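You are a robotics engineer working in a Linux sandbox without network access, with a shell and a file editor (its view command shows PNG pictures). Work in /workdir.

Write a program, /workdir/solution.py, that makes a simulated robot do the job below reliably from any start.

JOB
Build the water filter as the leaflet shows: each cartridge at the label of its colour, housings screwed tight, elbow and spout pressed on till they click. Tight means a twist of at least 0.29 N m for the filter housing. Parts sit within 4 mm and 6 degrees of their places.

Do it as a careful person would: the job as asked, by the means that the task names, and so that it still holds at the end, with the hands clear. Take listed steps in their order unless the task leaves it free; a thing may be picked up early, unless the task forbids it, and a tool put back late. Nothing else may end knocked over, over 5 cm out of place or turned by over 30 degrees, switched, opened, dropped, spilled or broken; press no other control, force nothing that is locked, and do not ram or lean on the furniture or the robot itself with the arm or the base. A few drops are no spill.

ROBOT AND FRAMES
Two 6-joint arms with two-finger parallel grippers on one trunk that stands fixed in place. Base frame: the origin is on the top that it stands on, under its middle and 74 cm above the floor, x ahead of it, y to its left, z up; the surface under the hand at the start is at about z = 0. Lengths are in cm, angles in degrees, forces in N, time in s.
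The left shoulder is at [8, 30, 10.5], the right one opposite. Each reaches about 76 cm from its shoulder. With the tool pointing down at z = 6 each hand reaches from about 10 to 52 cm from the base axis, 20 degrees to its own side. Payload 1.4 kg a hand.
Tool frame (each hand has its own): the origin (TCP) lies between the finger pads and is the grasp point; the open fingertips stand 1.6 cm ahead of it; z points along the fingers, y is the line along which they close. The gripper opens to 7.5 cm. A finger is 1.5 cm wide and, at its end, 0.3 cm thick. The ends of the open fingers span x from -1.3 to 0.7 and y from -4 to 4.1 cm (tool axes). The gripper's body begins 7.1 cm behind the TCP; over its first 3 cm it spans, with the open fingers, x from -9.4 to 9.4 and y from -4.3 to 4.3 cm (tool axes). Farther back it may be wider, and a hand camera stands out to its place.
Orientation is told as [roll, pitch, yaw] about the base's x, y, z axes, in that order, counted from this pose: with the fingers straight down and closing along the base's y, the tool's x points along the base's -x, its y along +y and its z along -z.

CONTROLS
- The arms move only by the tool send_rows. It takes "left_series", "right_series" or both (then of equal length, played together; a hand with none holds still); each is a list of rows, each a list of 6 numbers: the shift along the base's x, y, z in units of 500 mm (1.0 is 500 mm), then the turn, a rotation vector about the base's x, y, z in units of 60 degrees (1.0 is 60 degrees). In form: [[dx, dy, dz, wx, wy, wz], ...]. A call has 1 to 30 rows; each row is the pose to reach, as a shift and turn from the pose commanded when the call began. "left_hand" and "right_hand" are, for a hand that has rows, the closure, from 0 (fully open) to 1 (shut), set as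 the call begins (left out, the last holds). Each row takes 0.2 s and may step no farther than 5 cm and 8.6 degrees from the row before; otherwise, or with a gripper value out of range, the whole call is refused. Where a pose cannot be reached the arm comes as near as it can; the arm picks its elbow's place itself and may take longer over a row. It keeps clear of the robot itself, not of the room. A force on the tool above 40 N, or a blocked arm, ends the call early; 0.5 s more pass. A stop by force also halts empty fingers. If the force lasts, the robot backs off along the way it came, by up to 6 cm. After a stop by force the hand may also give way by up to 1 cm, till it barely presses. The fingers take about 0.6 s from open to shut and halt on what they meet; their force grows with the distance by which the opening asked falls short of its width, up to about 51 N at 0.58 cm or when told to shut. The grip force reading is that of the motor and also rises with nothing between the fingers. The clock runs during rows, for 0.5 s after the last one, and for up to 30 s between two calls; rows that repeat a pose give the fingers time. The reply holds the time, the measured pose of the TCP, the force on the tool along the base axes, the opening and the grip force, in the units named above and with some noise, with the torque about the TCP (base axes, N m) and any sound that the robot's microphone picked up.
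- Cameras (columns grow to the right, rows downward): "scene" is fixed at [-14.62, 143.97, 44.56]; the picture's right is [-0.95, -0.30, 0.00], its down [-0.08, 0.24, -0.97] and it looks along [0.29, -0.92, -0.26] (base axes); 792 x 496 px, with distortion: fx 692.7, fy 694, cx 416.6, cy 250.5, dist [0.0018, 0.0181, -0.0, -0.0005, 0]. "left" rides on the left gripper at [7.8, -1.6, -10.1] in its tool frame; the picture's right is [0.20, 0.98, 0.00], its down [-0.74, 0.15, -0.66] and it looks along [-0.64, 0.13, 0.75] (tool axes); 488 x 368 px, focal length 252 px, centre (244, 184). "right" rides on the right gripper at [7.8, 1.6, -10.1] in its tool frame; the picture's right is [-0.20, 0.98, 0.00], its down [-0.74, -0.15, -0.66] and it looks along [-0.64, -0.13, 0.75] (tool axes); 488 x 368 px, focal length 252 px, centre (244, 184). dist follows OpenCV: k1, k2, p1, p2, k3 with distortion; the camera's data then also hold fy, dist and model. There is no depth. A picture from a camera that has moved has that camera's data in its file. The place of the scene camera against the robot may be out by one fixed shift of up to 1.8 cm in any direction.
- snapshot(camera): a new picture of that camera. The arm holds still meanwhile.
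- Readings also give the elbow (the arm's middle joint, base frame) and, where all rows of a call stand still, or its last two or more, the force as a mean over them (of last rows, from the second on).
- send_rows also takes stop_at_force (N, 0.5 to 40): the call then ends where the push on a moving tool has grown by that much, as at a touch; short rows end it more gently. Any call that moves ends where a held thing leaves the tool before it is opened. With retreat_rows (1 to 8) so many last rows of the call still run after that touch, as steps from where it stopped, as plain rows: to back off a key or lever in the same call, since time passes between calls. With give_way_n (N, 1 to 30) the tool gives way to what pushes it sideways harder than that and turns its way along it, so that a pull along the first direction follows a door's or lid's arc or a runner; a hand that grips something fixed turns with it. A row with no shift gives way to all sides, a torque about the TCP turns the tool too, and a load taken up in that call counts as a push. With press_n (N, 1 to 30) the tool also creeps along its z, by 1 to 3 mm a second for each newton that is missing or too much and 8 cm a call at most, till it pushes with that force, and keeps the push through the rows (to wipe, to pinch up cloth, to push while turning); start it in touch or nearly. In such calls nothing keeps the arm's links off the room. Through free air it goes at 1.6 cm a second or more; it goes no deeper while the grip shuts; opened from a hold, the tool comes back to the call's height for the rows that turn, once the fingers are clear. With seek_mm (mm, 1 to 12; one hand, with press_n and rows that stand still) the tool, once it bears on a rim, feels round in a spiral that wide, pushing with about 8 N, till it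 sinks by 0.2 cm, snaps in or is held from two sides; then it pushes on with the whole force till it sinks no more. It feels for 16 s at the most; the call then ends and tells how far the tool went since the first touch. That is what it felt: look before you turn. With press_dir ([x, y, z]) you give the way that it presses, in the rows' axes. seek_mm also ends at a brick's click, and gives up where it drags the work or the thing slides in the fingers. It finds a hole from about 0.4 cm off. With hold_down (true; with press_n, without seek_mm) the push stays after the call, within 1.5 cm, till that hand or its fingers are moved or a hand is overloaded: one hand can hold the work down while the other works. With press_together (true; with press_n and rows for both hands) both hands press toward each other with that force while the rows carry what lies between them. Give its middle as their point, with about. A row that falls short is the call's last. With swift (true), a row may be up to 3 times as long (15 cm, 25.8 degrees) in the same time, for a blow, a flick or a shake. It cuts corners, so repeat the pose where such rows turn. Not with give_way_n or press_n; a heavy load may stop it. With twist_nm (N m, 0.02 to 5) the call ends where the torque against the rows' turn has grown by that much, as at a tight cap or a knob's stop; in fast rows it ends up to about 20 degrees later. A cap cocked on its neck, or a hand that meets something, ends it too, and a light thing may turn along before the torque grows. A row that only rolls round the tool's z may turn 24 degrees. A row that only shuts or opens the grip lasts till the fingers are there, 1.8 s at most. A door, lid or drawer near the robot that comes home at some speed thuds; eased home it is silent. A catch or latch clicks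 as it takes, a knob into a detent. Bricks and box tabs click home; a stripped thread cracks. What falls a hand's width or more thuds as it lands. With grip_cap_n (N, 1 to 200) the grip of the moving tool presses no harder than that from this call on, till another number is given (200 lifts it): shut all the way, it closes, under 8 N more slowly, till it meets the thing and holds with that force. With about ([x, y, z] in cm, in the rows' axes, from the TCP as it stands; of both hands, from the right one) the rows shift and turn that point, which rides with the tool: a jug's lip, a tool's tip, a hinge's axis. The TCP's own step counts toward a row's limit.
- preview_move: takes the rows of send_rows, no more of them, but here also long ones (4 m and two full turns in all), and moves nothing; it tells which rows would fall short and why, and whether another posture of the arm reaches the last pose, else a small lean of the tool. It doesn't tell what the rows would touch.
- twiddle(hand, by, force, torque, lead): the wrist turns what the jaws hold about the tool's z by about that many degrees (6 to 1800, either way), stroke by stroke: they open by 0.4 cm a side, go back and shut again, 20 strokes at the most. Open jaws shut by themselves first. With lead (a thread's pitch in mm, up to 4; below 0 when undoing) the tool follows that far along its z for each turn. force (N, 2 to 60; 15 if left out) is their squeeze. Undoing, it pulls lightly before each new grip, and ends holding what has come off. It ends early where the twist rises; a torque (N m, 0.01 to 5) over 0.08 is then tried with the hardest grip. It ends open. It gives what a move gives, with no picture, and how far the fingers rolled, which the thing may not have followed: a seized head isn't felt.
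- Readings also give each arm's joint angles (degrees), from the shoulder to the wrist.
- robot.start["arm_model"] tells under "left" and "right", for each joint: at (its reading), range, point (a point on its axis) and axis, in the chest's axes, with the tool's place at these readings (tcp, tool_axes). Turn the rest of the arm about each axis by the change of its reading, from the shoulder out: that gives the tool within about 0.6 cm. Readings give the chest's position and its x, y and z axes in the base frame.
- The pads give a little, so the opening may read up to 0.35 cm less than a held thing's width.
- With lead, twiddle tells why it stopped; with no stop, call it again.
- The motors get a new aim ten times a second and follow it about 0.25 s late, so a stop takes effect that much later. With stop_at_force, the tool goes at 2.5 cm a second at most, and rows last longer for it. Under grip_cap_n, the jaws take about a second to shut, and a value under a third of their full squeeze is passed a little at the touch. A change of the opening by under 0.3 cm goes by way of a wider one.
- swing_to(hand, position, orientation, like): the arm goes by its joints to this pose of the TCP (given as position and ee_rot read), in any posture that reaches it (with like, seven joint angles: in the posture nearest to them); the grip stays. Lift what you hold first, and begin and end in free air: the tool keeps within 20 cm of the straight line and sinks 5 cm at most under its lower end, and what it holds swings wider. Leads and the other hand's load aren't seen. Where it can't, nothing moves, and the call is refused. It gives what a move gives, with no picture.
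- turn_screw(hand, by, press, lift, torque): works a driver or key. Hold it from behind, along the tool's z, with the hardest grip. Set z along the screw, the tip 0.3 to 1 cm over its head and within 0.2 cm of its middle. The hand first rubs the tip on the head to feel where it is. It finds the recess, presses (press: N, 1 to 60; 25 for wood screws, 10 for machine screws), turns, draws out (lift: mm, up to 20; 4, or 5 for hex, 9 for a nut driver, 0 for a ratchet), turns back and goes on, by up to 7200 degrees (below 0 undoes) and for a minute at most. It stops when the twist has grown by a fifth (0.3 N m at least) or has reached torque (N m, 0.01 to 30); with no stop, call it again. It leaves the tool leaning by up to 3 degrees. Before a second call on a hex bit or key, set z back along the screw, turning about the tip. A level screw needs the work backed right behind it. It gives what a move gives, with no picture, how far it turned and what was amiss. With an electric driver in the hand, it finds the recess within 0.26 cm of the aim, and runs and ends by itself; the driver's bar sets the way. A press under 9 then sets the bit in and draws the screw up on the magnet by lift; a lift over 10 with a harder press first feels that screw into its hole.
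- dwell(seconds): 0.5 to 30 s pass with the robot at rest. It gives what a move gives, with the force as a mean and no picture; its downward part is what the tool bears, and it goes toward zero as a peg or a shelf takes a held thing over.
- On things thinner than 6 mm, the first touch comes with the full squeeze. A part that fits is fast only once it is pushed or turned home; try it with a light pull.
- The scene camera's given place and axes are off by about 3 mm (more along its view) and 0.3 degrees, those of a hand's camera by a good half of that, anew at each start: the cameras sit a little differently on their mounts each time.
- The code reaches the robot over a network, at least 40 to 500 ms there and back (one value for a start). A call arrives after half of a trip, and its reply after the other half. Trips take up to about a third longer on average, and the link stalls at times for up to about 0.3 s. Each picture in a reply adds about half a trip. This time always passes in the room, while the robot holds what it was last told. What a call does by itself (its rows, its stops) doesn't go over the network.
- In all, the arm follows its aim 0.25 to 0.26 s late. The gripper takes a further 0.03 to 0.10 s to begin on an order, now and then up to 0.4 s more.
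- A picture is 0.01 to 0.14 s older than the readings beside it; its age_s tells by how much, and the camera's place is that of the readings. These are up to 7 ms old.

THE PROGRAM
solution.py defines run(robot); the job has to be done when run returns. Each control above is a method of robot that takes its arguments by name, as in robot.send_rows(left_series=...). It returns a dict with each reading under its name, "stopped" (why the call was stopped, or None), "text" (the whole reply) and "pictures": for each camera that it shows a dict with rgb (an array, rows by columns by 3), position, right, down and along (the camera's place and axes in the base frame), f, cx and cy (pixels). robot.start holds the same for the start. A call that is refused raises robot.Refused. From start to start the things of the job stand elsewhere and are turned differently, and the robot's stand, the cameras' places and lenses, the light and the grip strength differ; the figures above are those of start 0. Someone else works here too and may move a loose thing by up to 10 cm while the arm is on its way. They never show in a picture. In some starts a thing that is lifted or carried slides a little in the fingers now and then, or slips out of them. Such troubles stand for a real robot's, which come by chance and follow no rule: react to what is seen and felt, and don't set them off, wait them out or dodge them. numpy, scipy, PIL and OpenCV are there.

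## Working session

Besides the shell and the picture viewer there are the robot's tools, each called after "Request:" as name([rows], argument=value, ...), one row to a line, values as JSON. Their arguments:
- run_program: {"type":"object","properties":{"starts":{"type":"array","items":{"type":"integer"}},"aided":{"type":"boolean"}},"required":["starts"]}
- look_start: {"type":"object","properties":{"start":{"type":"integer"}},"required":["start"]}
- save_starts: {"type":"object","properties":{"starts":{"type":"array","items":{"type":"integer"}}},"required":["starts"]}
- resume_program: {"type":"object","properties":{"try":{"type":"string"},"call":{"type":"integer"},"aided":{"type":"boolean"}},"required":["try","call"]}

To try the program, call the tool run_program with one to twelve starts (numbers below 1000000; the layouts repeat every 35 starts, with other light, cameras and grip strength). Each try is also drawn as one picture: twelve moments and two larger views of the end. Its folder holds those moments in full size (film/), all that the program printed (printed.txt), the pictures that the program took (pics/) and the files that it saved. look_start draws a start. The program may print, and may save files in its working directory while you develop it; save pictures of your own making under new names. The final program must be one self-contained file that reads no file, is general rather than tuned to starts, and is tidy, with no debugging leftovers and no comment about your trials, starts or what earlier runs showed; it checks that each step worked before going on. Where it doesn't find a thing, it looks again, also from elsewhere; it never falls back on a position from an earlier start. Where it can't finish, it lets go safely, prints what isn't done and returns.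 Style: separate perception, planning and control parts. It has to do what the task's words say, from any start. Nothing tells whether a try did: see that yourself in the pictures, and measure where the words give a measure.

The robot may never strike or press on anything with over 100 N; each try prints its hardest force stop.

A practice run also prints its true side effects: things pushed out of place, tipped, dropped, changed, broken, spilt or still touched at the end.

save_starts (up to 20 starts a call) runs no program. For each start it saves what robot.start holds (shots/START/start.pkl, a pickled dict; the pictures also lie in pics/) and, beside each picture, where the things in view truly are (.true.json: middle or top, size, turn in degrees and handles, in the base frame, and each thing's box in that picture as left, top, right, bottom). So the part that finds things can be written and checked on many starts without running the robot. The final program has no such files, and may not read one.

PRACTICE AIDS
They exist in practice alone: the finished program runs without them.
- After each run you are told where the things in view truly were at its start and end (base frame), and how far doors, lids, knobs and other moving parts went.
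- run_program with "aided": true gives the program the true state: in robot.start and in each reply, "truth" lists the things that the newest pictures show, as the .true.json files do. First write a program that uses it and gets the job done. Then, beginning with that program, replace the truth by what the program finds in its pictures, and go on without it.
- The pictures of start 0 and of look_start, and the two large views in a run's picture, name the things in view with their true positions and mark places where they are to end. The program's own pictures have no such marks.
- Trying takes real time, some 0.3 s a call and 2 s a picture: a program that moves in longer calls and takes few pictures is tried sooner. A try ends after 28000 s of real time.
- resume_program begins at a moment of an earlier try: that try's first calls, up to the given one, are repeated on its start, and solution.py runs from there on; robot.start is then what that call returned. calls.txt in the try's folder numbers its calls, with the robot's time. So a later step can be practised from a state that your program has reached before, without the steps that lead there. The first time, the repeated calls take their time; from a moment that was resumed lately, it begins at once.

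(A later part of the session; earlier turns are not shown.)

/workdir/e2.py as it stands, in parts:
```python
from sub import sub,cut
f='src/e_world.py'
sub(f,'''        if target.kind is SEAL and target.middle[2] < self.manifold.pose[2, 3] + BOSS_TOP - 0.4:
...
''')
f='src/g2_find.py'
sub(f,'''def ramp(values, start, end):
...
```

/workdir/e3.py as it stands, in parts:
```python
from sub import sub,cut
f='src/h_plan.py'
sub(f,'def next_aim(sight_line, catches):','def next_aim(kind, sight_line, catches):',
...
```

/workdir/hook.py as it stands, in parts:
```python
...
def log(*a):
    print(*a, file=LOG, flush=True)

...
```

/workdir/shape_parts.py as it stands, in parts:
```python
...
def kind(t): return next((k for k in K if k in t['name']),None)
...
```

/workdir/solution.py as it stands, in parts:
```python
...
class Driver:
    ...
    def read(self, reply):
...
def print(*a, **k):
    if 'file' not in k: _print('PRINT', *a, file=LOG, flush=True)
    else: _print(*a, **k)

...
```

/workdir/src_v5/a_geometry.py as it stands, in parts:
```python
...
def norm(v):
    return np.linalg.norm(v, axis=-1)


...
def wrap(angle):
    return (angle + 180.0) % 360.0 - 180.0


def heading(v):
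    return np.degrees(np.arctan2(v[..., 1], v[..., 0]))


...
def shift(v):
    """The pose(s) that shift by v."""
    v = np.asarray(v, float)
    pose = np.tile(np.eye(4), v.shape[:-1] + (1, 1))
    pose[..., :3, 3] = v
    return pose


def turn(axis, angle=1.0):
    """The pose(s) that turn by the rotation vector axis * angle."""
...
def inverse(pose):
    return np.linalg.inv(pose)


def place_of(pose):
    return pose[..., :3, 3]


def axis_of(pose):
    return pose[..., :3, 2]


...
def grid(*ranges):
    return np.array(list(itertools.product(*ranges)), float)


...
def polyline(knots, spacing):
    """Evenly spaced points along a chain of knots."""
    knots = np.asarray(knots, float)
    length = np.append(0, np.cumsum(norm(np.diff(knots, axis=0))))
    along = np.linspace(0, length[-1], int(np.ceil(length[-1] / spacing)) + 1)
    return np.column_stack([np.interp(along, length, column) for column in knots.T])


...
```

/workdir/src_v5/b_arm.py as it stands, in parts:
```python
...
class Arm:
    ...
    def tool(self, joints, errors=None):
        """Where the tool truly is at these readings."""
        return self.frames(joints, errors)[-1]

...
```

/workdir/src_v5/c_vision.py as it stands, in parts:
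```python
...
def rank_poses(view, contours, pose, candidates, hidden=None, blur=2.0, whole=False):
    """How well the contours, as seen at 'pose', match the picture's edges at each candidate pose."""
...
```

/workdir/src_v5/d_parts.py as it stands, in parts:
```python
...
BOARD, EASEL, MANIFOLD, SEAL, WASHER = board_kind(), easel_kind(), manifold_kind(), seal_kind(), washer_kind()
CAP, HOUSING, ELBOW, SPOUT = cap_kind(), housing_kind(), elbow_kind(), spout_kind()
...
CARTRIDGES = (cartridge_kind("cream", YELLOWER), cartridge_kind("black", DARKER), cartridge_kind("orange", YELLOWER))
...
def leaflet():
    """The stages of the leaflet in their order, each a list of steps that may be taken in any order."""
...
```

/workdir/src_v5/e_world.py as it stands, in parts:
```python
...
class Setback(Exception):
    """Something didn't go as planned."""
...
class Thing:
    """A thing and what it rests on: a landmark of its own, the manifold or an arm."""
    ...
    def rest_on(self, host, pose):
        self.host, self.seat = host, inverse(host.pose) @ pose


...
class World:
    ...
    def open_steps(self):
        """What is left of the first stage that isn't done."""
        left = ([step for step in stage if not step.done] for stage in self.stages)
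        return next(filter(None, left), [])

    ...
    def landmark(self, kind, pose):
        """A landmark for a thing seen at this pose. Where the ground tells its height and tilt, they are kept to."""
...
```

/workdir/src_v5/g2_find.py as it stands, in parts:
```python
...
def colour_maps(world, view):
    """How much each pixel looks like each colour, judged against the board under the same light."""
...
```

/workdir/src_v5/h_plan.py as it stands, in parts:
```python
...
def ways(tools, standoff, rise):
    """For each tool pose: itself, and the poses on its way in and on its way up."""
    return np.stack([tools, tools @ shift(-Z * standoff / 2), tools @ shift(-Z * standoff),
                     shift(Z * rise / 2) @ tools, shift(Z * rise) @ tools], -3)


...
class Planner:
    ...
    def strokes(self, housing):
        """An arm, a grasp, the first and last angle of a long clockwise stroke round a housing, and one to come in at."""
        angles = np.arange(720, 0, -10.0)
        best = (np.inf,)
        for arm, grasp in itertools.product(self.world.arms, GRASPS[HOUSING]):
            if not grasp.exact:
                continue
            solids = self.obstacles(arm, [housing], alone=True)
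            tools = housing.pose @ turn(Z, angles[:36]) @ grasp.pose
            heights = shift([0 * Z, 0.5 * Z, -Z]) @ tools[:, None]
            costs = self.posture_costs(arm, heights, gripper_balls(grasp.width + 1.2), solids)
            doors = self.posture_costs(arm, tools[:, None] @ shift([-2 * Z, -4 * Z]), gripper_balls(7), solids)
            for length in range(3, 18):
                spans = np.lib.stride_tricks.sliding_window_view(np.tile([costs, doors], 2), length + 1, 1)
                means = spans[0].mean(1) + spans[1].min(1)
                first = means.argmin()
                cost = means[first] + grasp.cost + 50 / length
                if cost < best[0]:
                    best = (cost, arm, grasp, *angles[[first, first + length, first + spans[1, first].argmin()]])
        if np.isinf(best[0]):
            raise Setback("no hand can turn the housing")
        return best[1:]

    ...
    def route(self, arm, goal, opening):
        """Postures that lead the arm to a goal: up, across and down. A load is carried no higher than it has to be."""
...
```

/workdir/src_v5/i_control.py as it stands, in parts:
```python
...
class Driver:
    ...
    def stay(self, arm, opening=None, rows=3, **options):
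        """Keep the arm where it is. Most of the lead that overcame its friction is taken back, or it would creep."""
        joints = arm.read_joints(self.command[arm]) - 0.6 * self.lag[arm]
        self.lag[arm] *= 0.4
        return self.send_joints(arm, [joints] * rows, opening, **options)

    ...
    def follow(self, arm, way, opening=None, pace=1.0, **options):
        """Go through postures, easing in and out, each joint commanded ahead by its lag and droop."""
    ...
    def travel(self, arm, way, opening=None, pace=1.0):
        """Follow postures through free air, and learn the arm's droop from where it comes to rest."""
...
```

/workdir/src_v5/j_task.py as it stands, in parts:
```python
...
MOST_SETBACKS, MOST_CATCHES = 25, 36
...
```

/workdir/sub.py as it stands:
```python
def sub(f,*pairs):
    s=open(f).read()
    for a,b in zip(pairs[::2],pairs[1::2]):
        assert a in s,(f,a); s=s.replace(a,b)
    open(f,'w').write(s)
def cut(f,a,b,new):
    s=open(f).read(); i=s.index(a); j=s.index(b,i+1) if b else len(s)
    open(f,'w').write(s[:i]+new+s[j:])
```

```bash
cd /workdir && grep -oh "heard.*" runs/020*/log.txt | sort | uniq -c; cat src/a_geometry.py; sed -n '126,$p' src/b_arm.py; cat src/c2_atlas.py src/f_detect.py; python build.py; awk 'length>120{print FILENAME":"NR": "$0}' solution.py; python -m pyflakes solution.py
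```

```text
     24 heard: snap
import copy
import itertools
from collections import Counter
from dataclasses import dataclass, field, replace
from functools import cached_property

import cv2
import numpy as np
from scipy.sparse.csgraph import dijkstra
from scipy.spatial.transform import Rotation

# ======================================================================================
# Geometry. Lengths are in cm and angles in degrees; a pose is a 4 x 4 matrix.
# ======================================================================================

X, Y, Z = np.eye(3)


def norm(v):
    return np.linalg.norm(v, axis=-1)


def unit(v):
    return np.asarray(v) / np.maximum(norm(v), 1e-12)[..., None]


def wrap(angle):
    return (angle + 180.0) % 360.0 - 180.0


def heading(v):
    return np.degrees(np.arctan2(v[..., 1], v[..., 0]))


def angle_between(a, b):
    return np.degrees(np.arccos(np.clip(np.sum(unit(a) * unit(b), -1), -1.0, 1.0)))


def leading(flags):
    """How many of the flags hold before the first that doesn't."""
    return int(np.argmin(np.append(flags, False)))


def shift(v):
    """The pose(s) that shift by v."""
    v = np.asarray(v, float)
    pose = np.tile(np.eye(4), v.shape[:-1] + (1, 1))
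    pose[..., :3, 3] = v
    return pose


def turn(axis, angle=1.0):
    """The pose(s) that turn by the rotation vector axis * angle."""
    vector = np.asarray(axis, float) * np.asarray(angle, float)[..., None]
    pose = np.tile(np.eye(4), vector.shape[:-1] + (1, 1))
    matrix = Rotation.from_rotvec(vector.reshape(-1, 3), degrees=True).as_matrix()
    pose[..., :3, :3] = matrix.reshape(vector.shape[:-1] + (3, 3))
    return pose


def frame(x_axis, y_axis, z_axis, origin):
    pose = np.eye(4)
    pose[:3, :3] = Rotation.from_matrix(np.column_stack([x_axis, y_axis, z_axis])).as_matrix()
    pose[:3, 3] = origin
    return pose


def inverse(pose):
    return np.linalg.inv(pose)


def place_of(pose):
    return pose[..., :3, 3]


def axis_of(pose):
    return pose[..., :3, 2]


def lying(pose):
    return abs(pose[2, 2]) < 0.6


def turn_of(pose):
    return Rotation.from_matrix(pose[..., :3, :3]).as_rotvec(degrees=True)


def carry(pose, points):
    """Points (n x 3) moved by one pose, or by each of a stack of poses."""
    return np.asarray(points) @ np.swapaxes(pose[..., :3, :3], -1, -2) + pose[..., None, :3, 3]


def nudge(step):
    """The pose(s) of a step: three shifts and a rotation vector."""
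    step = np.asarray(step, float)
    return shift(step[..., :3]) @ turn(step[..., 3:])


def step_of(pose):
    return np.concatenate([place_of(pose), turn_of(pose)], -1)


def about(point, pose):
    """The same motion, made about a point instead of the origin."""
    return shift(point) @ pose @ shift(-np.asarray(point))


def swing(a, b):
    """The shortest turn that takes direction a to direction b."""
    return turn(unit(np.cross(a, b)), angle_between(a, b))


def blend(start, goal, fractions):
    """Poses on the straight way between two poses."""
    fractions = np.asarray(fractions, float)
    poses = turn(turn_of(goal @ inverse(start)), fractions) @ start
    poses[..., :3, 3] = place_of(start) + fractions[..., None] * (place_of(goal) - place_of(start))
    return poses


def ramp(values, start, end):
    return np.clip((values - start) / (end - start), 0, 1)


def circle(radius, height, centre=(0.0, 0.0), count=48):
    angles = np.arange(count) * 2 * np.pi / count
    return np.column_stack([centre[0] + radius * np.cos(angles), centre[1] + radius * np.sin(angles),
                            np.full(count, height)])


def lathe(profile, centre=(0.0, 0.0), count=48):
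    """Points on the round body whose profile is a list of (radius, height)."""
    return np.vstack([circle(radius, height, centre, count) for radius, height in profile])


def grid(*ranges):
    return np.array(list(itertools.product(*ranges)), float)


def rounded_rectangle(half_x, half_y, radius, height):
    arc = circle(radius, height)
    return np.vstack([arc + [x * (half_x - radius), y * (half_y - radius), 0] for x, y in grid((-1, 1), (-1, 1))])


def polyline(knots, spacing):
    """Evenly spaced points along a chain of knots."""
    knots = np.asarray(knots, float)
    length = np.append(0, np.cumsum(norm(np.diff(knots, axis=0))))
    along = np.linspace(0, length[-1], int(np.ceil(length[-1] / spacing)) + 1)
    return np.column_stack([np.interp(along, length, column) for column in knots.T])


@dataclass
class Solid:
    """A block whose upright edges are rounded, at most to a cylinder."""
    pose: np.ndarray
    half: np.ndarray
    radius: float = 0.0

    def moved(self, pose):
        return Solid(pose @ self.pose, self.half, self.radius)

    def distance(self, points):
        """The distance of points from the surface; below zero inside."""
        beyond = np.abs((points - place_of(self.pose)) @ self.pose[:3, :3]) - self.half
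        flat = beyond[..., :2] + self.radius
        side, top = norm(np.maximum(flat, 0)) + np.minimum(flat.max(-1), 0) - self.radius, beyond[..., 2]
        return np.hypot(np.maximum(side, 0), np.maximum(top, 0)) + np.minimum(np.maximum(side, top), 0)

    def bounds(self):
        extent = np.abs(self.pose[:3, :3]) @ self.half
        return place_of(self.pose) - extent, place_of(self.pose) + extent

    def cloud(self):
        rim = rounded_rectangle(*self.half[:2], self.radius, self.half[2])[::4]
        return carry(self.pose, np.vstack([rim, -rim]))


def block(low, high, radius=0.0):
    return Solid(shift(np.add(low, high) / 2), np.subtract(high, low) / 2, radius)


def rod(start, end, radius):
    way = np.subtract(end, start)
    return Solid(shift(np.add(start, end) / 2) @ swing(Z, way), np.array([radius, radius, norm(way) / 2]), radius)


def post(radius, low, high, x=0.0):
    return rod([x, 0, low], [x, 0, high], radius)


def ball_gaps(centres, radii, solids, far):
    """The distance of each ball from the nearest solid, up to 'far'."""
    points, sizes = centres.reshape(-1, 3), np.broadcast_to(radii, centres.shape[:-1]).ravel()
    low, high = (points.T - sizes - far).copy(), (points.T + sizes + far).copy()
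    lowest, highest = low.min(1), high.max(1)
    gaps = np.full(len(points), far)
    for solid in solids:
        least, most = solid.bounds()
        if np.all((lowest < most) & (highest > least)):
            near = np.flatnonzero(((low < most[:, None]) & (high > least[:, None])).all(0))
            gaps[near] = np.minimum(gaps[near], solid.distance(points[near]) - sizes[near])
    return gaps.reshape(centres.shape[:-1])
        stand = shift(self.base) @ nudge(self.errors[:6])
        true = self.solve(inverse(stand) @ pose @ inverse(nudge(self.errors[15:])))
        joints = true
        for _ in range(3):
            joints = true - self.joint_errors(joints, self.errors)
        return joints

    def limits(self, joints):
        """The least and greatest readings near a posture; the joints' true angles have to be in range, too."""
        ahead = self.read_joints(self.tool(joints)) - joints
        return self.LOW + np.maximum(0, -ahead - 1.5), self.HIGH - np.maximum(0, ahead - 1.5)

    def within(self, joints, beyond=0.0):
        """The posture with each joint brought into its range, or to so far beyond it."""
        low, high = self.limits(joints)
        return np.clip(joints, low - beyond, high + beyond)

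    def slack(self, joints):
        """How far the joints are from their nearest limit, and the wrist from the shoulder's upright axis."""
        low, high = self.limits(joints)
        pitches = np.radians(np.cumsum(joints[..., 1:4], -1))
        out = self.LINKS[0, 0] + np.sin(pitches) @ self.LINKS[1:4, 2] + np.cos(pitches) @ self.LINKS[1:4, 0]
        return np.minimum(np.minimum(joints - low, high - joints).min(-1), 3 * (out - 5.5))

    def balls(self, joints, hand, errors=None):
        """The centres and radii of balls that fill the arm from its elbow on, and of those of the hand (tool frame)."""
        frames = self.frames(joints, errors)
        rows = [(link, polyline([start, end], 0.8 * radius), radius) for link, start, end, radius in self.limbs[1:]]
        rows.append((5, hand[:, :3], hand[:, 3]))
        return (np.concatenate([carry(frames[link], centres) for link, centres, _ in rows], -2),
                np.concatenate([np.broadcast_to(radius, len(centres)) for _, centres, radius in rows]))

    def camera_gap(self, joints):
        """How far the hand's camera keeps from the upper arm, as the motors tell it."""
        frames = self.chain(joints)
        return post(5.8, -self.LINKS[1, 2], 0).distance(place_of(inverse(frames[1]) @ frames[5] @ shift(self.camera)))

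    def solids(self, joints):
        """The arm without its gripper."""
        frames = self.frames(joints)
        solids = []
        for link, start, end, radius in self.limbs:
            extra = 0.7 * radius * unit(np.subtract(end, start))
            solids.append(rod(start - extra, end + extra, radius).moved(frames[link]))
        return solids

    def gripper(self, before_load=False):
        """The gripper's pieces, or only those that can come between its camera and what it holds."""
        ways = [way for way in (-1, 1) if not before_load or way * self.mount[1, 3] > self.opening / 2 - 0.1]
        return [carry(self.pose, piece) for piece in gripper_pieces(self.side, self.opening, ways)]


def stand_solids(arms):
    """What never moves of the robot: the camera mast and the arms' feet."""
    solids = [post(5.3, 0, 4), post(4.5, 0, 10), rod([0, 0, 8], [-16.5, 0, 56], 2.8)]
    for arm in arms:
        foot = shift(arm.base * [1, 1, 0])
        solids += [block([-3.7, -10, 0], [3.7, 10, 0.3]).moved(foot), post(4.6, 0, 8).moved(foot),
                   post(5.6, 7, 15).moved(foot)]
    return solids


def guarded_solids(arm, arms):
    """The zones round the arms' feet into which the robot refuses to take an arm, going by its motors' readings."""
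    solids = []
    for each in arms:
        more = 0.1 if each is arm else 0.8
        plate = block([-3.8 - more, -10.5 - more, -5], [3.8 + more, 10.5 + more, 5.5 + more], 3.5 + more)
        solids += [solid.moved(shift(each.base * [1, 1, 0])) for solid in (plate, post(5.8 + more, 0, 12.3 + more))]
    return solids
from c_vision import *
# ======================================================================================
# Perception 2: the arms' errors and the places of things, reckoned together from all sightings
# ======================================================================================


@dataclass(eq=False)
class Landmark:
    """A body for as long as it lies still, and the pose that it is expected to rest in."""
    pose: np.ndarray
    expected: np.ndarray
    stiffness: np.ndarray

    def __post_init__(self):
        self.covariance = inverse(self.stiffness)


@dataclass
class Sighting:
    landmark: Landmark
    arm: Arm
    joints: np.ndarray
    in_hand: np.ndarray  # the body's pose in the tool frame
    weight: np.ndarray


class Atlas:
    PLAY = np.array([0.06, 0.06, 0.06, 0.15, 0.15, 0.15])  # what no model of an arm explains
    HOME_DOUBT = 0.3  # in its first posture, a tool lies about so far from where it is read

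    def __init__(self, arms):
        self.arms = arms
        self.sightings = []

    def note(self, landmark, view, fit):
        in_hand = view.arm.mount @ inverse(view.pose) @ fit.pose
        play = step_of(inverse(in_hand) @ nudge(np.diag(self.PLAY)) @ in_hand)
        weight = fit.information @ inverse(np.eye(6) + play.T @ play @ fit.information)
        self.sightings.append(Sighting(landmark, view.arm, view.joints, in_hand, weight))

    def adjust(self, tolerances=(3, 3)):
        """Gauss-Newton rounds over all errors and landmarks; a sighting beyond the tolerance counts less."""
        arms = self.arms
        marks = list(dict.fromkeys(sighting.landmark for sighting in self.sightings))
        size = len(Arm.ERROR_SPREAD)
        slots = {arm: size * i + np.arange(size) for i, arm in enumerate(arms)}
        slots.update({mark: size * len(arms) + 6 * i + np.arange(6) for i, mark in enumerate(marks)})
        total = size * len(arms) + 6 * len(marks)
        for tolerance in tolerances:
            matrix, pull = np.zeros((total, total)), np.zeros(total)

            def add(slot, slopes, weight, miss):
                matrix[np.ix_(slot, slot)] += slopes @ weight @ slopes.T
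                pull[slot] += slopes @ weight @ miss

            for mark in marks:
                add(slots[mark], np.eye(6), mark.stiffness, step_of(inverse(mark.expected) @ mark.pose))
            for arm in arms:
                add(slots[arm], np.eye(size), np.diag(Arm.ERROR_SPREAD ** -2), arm.errors)
                at_home = place_of(arm.tool(arm.home, self.trials(arm)) - arm.read_pose(arm.home))
                add(slots[arm], (at_home[1:] - at_home[0]) / 0.01, np.eye(3) / self.HOME_DOUBT ** 2, at_home[0])
                for sighting, miss, slopes in self.misses(arm):
                    weight = sighting.weight / (1 + miss @ sighting.weight @ miss / (6 * tolerance ** 2)) ** 2
                    add(np.append(slots[arm], slots[sighting.landmark]), np.vstack([slopes, np.eye(6)]), weight, miss)
            step = -np.linalg.solve(matrix, pull)
            for arm in arms:
                arm.errors = arm.errors + step[slots[arm]]
            for mark in marks:
                mark.pose = mark.pose @ nudge(step[slots[mark]])
                mark.covariance = inverse(matrix[np.ix_(slots[mark], slots[mark])])

    @staticmethod
    def trials(arm):
        """The arm's errors as they are, and with each in turn a little greater."""
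        return arm.errors + 0.01 * np.eye(len(arm.errors) + 1)[:, 1:]

    def misses(self, arm):
        """For each sighting by this arm: the step from it to its landmark, and how that changes with each error."""
        own = [sighting for sighting in self.sightings if sighting.arm is arm]
        if not own:
            return []
        trials = self.trials(arm)
        seen = arm.tool(np.array([s.joints for s in own]), trials[:, None]) @ np.array([s.in_hand for s in own])
        apart = inverse(seen) @ np.array([s.landmark.pose for s in own])
        steps = step_of(apart.reshape(-1, 4, 4)).reshape(len(trials), len(own), 6)
        return zip(own, steps[0], np.swapaxes(steps[1:] - steps[0], 0, 1) / 0.01)
from e_world import *
# ======================================================================================
# Perception 4: finding things
# ======================================================================================


def find_board(view):
    """The drying board in a picture of the scene camera, by its border and the rings on its rests; or None."""
    rings = [Silhouette(circle(2.9, REST_TOP + 0.2, at), DARKER, 0.5) for at in SEAL_RESTS]
    rings += [Silhouette(circle(1.4, REST_TOP + 0.2, at), REDDER) for at in WASHER_RESTS]
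    candidates = shift(grid(np.arange(20, 50, 0.6), np.arange(-45, 45, 0.6), [0]))
    merit = np.zeros(len(candidates))
    for y in (-30, 0, 30):
        near = np.abs(candidates[:, 1, 3] - y) <= 15
        merit[near] = sum(rank_poses(view, contours, shift([35, y, 0]), candidates[near], whole=True)
                          for contours in (BOARD.contours, rings))
    pose = candidates[merit.argmax()]
    fit = fit_body([view], BOARD.contours + rings, pose, tether(pose, [1, 1, 0.5, 0.1, 0.1, 0.2]))
    if fit.support < 0.2:
        return None
    pose = shift(place_of(fit.pose) * [1, 1, 0])
    return Thing(BOARD, Landmark(pose, pose, tether(pose, [1.5, 1.5, 0.02, 0.02, 0.02, 0.3])))


def calibrate_mount(view):
    """Find how a hand's camera sits on its mount from where it shows the open fingers."""
    arm = view.arm
    outline = polyline(FINGER_OUTLINE, 0.3) + Y * arm.opening / 2
    fingers = [Border(carry(inverse(arm.mount), (outline * [1, way, 1])[::-way]), DARKER) for way in (-1, 1)]
    fit = fit_body([view], fingers, view.pose, tether(np.eye(4), [0.15, 0.15, 0.25, 0.17, 0.17, 0.17]),
                   reaches=(14, 10, 7, 4, 3, 2))
    if fit.support > 0.5:
        arm.mount = arm.mount @ inverse(fit.pose) @ view.pose


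def calibrate_on_board(world, views):
    """Find the arms' errors from how the board's border lies in the hands' pictures."""
    board, atlas = world.board, world.atlas
    for arm in world.arms:
        own = [view for view in views if view.arm is arm]
        rng = np.random.default_rng(0)
        mean, spread = arm.errors, Arm.ERROR_SPREAD
        for blur in (9, 7, 5, 4, 3):
            trials = mean + spread * rng.standard_normal((500, len(mean)))
            merit = sum(rank_poses(view, BOARD.contours, board.pose, blur=blur, whole=True,
                                   candidates=view.pose @ inverse(arm.tool(view.joints, trials) @ arm.mount) @ board.pose)
                        for view in own)
            best = trials[np.argsort(-merit)[:25]]
            mean, spread = best.mean(0), best.std(0)
        arm.errors = mean
    earlier = list(atlas.sightings)
    for reach in (10, 7, 5, 3):
        atlas.sightings = list(earlier)
        for view in views:
            view.refresh()
            fit = fit_body([view], BOARD.contours, board.pose, tether(board.pose, np.full(6, 0.1 * reach)),
                           reaches=(reach, 0.7 * reach))
            if fit.count > 5:
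                atlas.note(board.host, view, fit)
        atlas.adjust((10, 4, 2))
    for view in views:
        view.refresh()


def colour_casts(world, views):
    """The hue in which each hand's camera shows the grey board."""
    samples = {arm: [] for arm in world.arms}
    for view in views:
        pixels = view.project(carry(world.board.pose, grid(range(-14, 15), range(-40, 41), [BOARD_TOP])))
        logs = np.log(pick(view.rgb, pixels[view.shows(pixels)]) + 10)
        samples[view.arm].append(logs - logs[:, 1:2])
    return {arm: np.median(np.vstack(own), 0) for arm, own in samples.items()}
solution.py:1060:         """The walls, the table's edges and the leaflet on its stand, which lie round the board, and the robot's stand."""
solution.py:1102:                 up, feet, rise = axis_of(pose) * [1, 1, 0], grid([0], [0], np.arange(-0.5, kind.height + 1)), kind.radius
solution.py:1199:                                    candidates=view.pose @ inverse(arm.tool(view.joints, trials) @ arm.mount) @ board.pose)
solution.py:1473:         self.maps = [{name: np.uint8(255 * image) for name, image in colour_maps(world, view).items()} for view in views]
solution.py:2002:         """An arm, a grasp, the first and last angle of a long clockwise stroke round a housing, and one to come in at."""
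python3.13: No module named pyflakes
```

```bash
cd /workdir && for d in runs/01[5689]_start* runs/020_start*; do awk -v d=${d#runs/0} '/^MOVE/{k=$2; m=NR; s=0; done=0} /rel before/{s=1} /left the tool/&&/^#/&&!done{printf "%s:%s+%d%s ", d,k,NR-m,(s?"S":""); done=1}' $d/log.txt; done | sed 's/_start/_/g'; echo; echo; grep -h "isn't where\|has moved" runs/01[5689]_start*/log.txt runs/020*/log.txt | sort | uniq -c; python - <<'E'
import ast,re
s=open('solution.py').read()
for n in ast.walk(ast.parse(s)):
    names=[n.name] if isinstance(n,(ast.FunctionDef,ast.ClassDef)) else [n.id] if isinstance(n,ast.Name) and isinstance(n.ctx,ast.Store) else [n.attr] if isinstance(n,ast.Attribute) and isinstance(n.ctx,ast.Store) else []
    for x in names:
        if len(re.findall(r'\b'+x+r'\b',s))<2: print('unused',x)
E
```

```text
15_32:orange+10 16_21:seal+15 18_13:spout+68S 19_1:housing+18 19_11:seal+17 19_11:seal+113S 19_16:seal+13 19_21:housing+17 19_24:seal+16 19_24:black+16 20_62:seal+18 

      2 PRINT Giving up the manifold isn't where it was
      6 PRINT Trying again: the cap isn't where it was.
      6 PRINT Trying again: the elbow isn't where it was.
     11 PRINT Trying again: the manifold isn't where it was.
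      2 PRINT Trying again: the orange cartridge isn't where it was.
      2 PRINT Trying again: the seal isn't where it was.
unused wrap
unused run
unused __post_init__
```

```bash
cd /workdir && cat > e4.py <<'E'
from sub import sub,cut
f='src/a_geometry.py'
cut(f,'def wrap(','def heading(','')
sub(f,'import copy\n','''"""Builds the three-stage water filter of the leaflet.

Perception fits the things' contours to the cameras' pictures and, from all sightings, reckons the arms' errors.
Planning chooses arms, grasps, detours and clear ways. Control sends the soft arms along them.
The job takes the leaflet's steps in their order and checks each by sight, feel or sound.
"""
import copy
''')
sub('src/e_world.py','''"""The walls, the table's edges and the leaflet on its stand, which lie round the board, and the robot's stand."""''',
'''"""The robot's stand, and what lies round the board: the walls, the table's edges and the leaflet."""''',
'''                up, feet, rise = axis_of(pose) * [1, 1, 0], grid([0], [0], np.arange(-0.5, kind.height + 1)), kind.radius
''','''                up, feet, rise = axis_of(pose) * [1, 1, 0], np.arange(-0.5, kind.height + 1)[:, None] * Z, kind.radius
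''')
sub('src/f_detect.py','''            merit = sum(rank_poses(view, BOARD.contours, board.pose, blur=blur, whole=True,
                                   candidates=view.pose @ inverse(arm.tool(view.joints, trials) @ arm.mount) @ board.pose)
                        for view in own)
''','''            merit = np.zeros(len(trials))
            for view in own:
                seeming = view.pose @ inverse(arm.tool(view.joints, trials) @ arm.mount) @ board.pose
                merit += rank_poses(view, BOARD.contours, board.pose, seeming, blur=blur, whole=True)
''','Perception 4: finding things','Perception 4: the board, and what it tells of the arms and their cameras')
sub('src/g2_find.py','''        self.maps = [{name: np.uint8(255 * image) for name, image in colour_maps(world, view).items()} for view in views]
''','''        self.maps = [{name: np.uint8(255 * image) for name, image in colour_maps(world, view).items()}
                     for view in views]
''')
sub('src/h_plan.py','''"""An arm, a grasp, the first and last angle of a long clockwise stroke round a housing, and one to come in at."""''',
'''"""An arm and a grasp for long clockwise strokes round a housing; their first, last and entry angle."""''')
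E
python e4.py; cat > inject.py <<'E'
WALL = 85; MOST_SETBACKS = 40
for IDX in range(99):
    try: os.mkdir(f'/tmp/inj/{IDX}'); break
    except FileExistsError: pass
    except OSError: IDX = os.getpid(); break
RNG = np.random.default_rng(IDX + SEED)
DROPS = [[WASHER, CAP, ELBOW, SPOUT], [CARTRIDGES[IDX % 3], CAP, SPOUT], [SEAL, HOUSING, ELBOW], [CAP, HOUSING, ELBOW, SPOUT]][IDX % 4]
SHOVE = [[SEAL, WASHER][IDX // 4 % 2]] if IDX % 4 in (1, 2) else []
log('INJECT', IDX)
_Dev = Dev
class Dev(_Dev):
    stuck = (None, 0)
    def go(self, arm, joints, opening=None):
        m = self.move
        if m and m.thing.host is arm and m.thing.kind in DROPS and norm(place_of(arm.tool(joints) - arm.pose)) > 6 and RNG.uniform() * len(self.world.open_steps()) < 1 + 9 * (m.thing.kind in CARTRIDGES):
            DROPS.remove(m.thing.kind)
            way = polyline(self.planner.route(arm, joints, arm.opening), 1.0); k = int(len(way) * RNG.uniform(.25, .9))
            self.driver.travel(arm, way[:k]); self.driver.follow(arm, way[k:k + 6], m.grasp.opening); self.driver.stay(arm, 0.0, rows=8, grip_cap_n=200)
            raise Setback(f'INJECTED drop {m.thing.kind.name}')
        _Dev.go(self, arm, joints, opening)
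    def mount(self, m, view):
        if m.thing.kind in SHOVE:
            SHOVE.clear(); W = self.world; a = RNG.uniform(0, 6.3); P = shift(RNG.uniform(3, 9) * np.array([np.cos(a), np.sin(a), 0])) @ W.manifold.pose @ turn(Z, RNG.uniform(-15, 15))
            m.target = P @ inverse(W.manifold.pose) @ m.target; W.manifold.rest_on(W.landmark(MANIFOLD, P), P); print('INJECTED wrong manifold belief')
        _Dev.mount(self, m, view)
    def advance(self, steps):
        key = sum(s.part is not None for s in self.world.steps)
        self.stuck = (key, self.stuck[1] + 1 if key == self.stuck[0] else 0)
        if self.stuck[1] > 5:
            s = steps[0]; print('SKIPPED', s.kind.name); s.part = Thing(s.kind, self.world.manifold, s.seat.copy()); s.tight = True; self.world.things.append(s.part); s.part.fake = True
            return
        _Dev.advance(self, steps)
_gone = is_gone
def is_gone(world, views, thing): return not hasattr(thing, 'fake') and _gone(world, views, thing)
E
echo "SEED = 0" > seed.py; rm -rf /tmp/inj; mkdir /tmp/inj; python build.py truthlib.py hook.py seed.py inject.py; df -h /workdir | tail -1; du -sh runs
```

```text
/dev/vda        252G   12G   71G  14% /
9.3G	runs
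```

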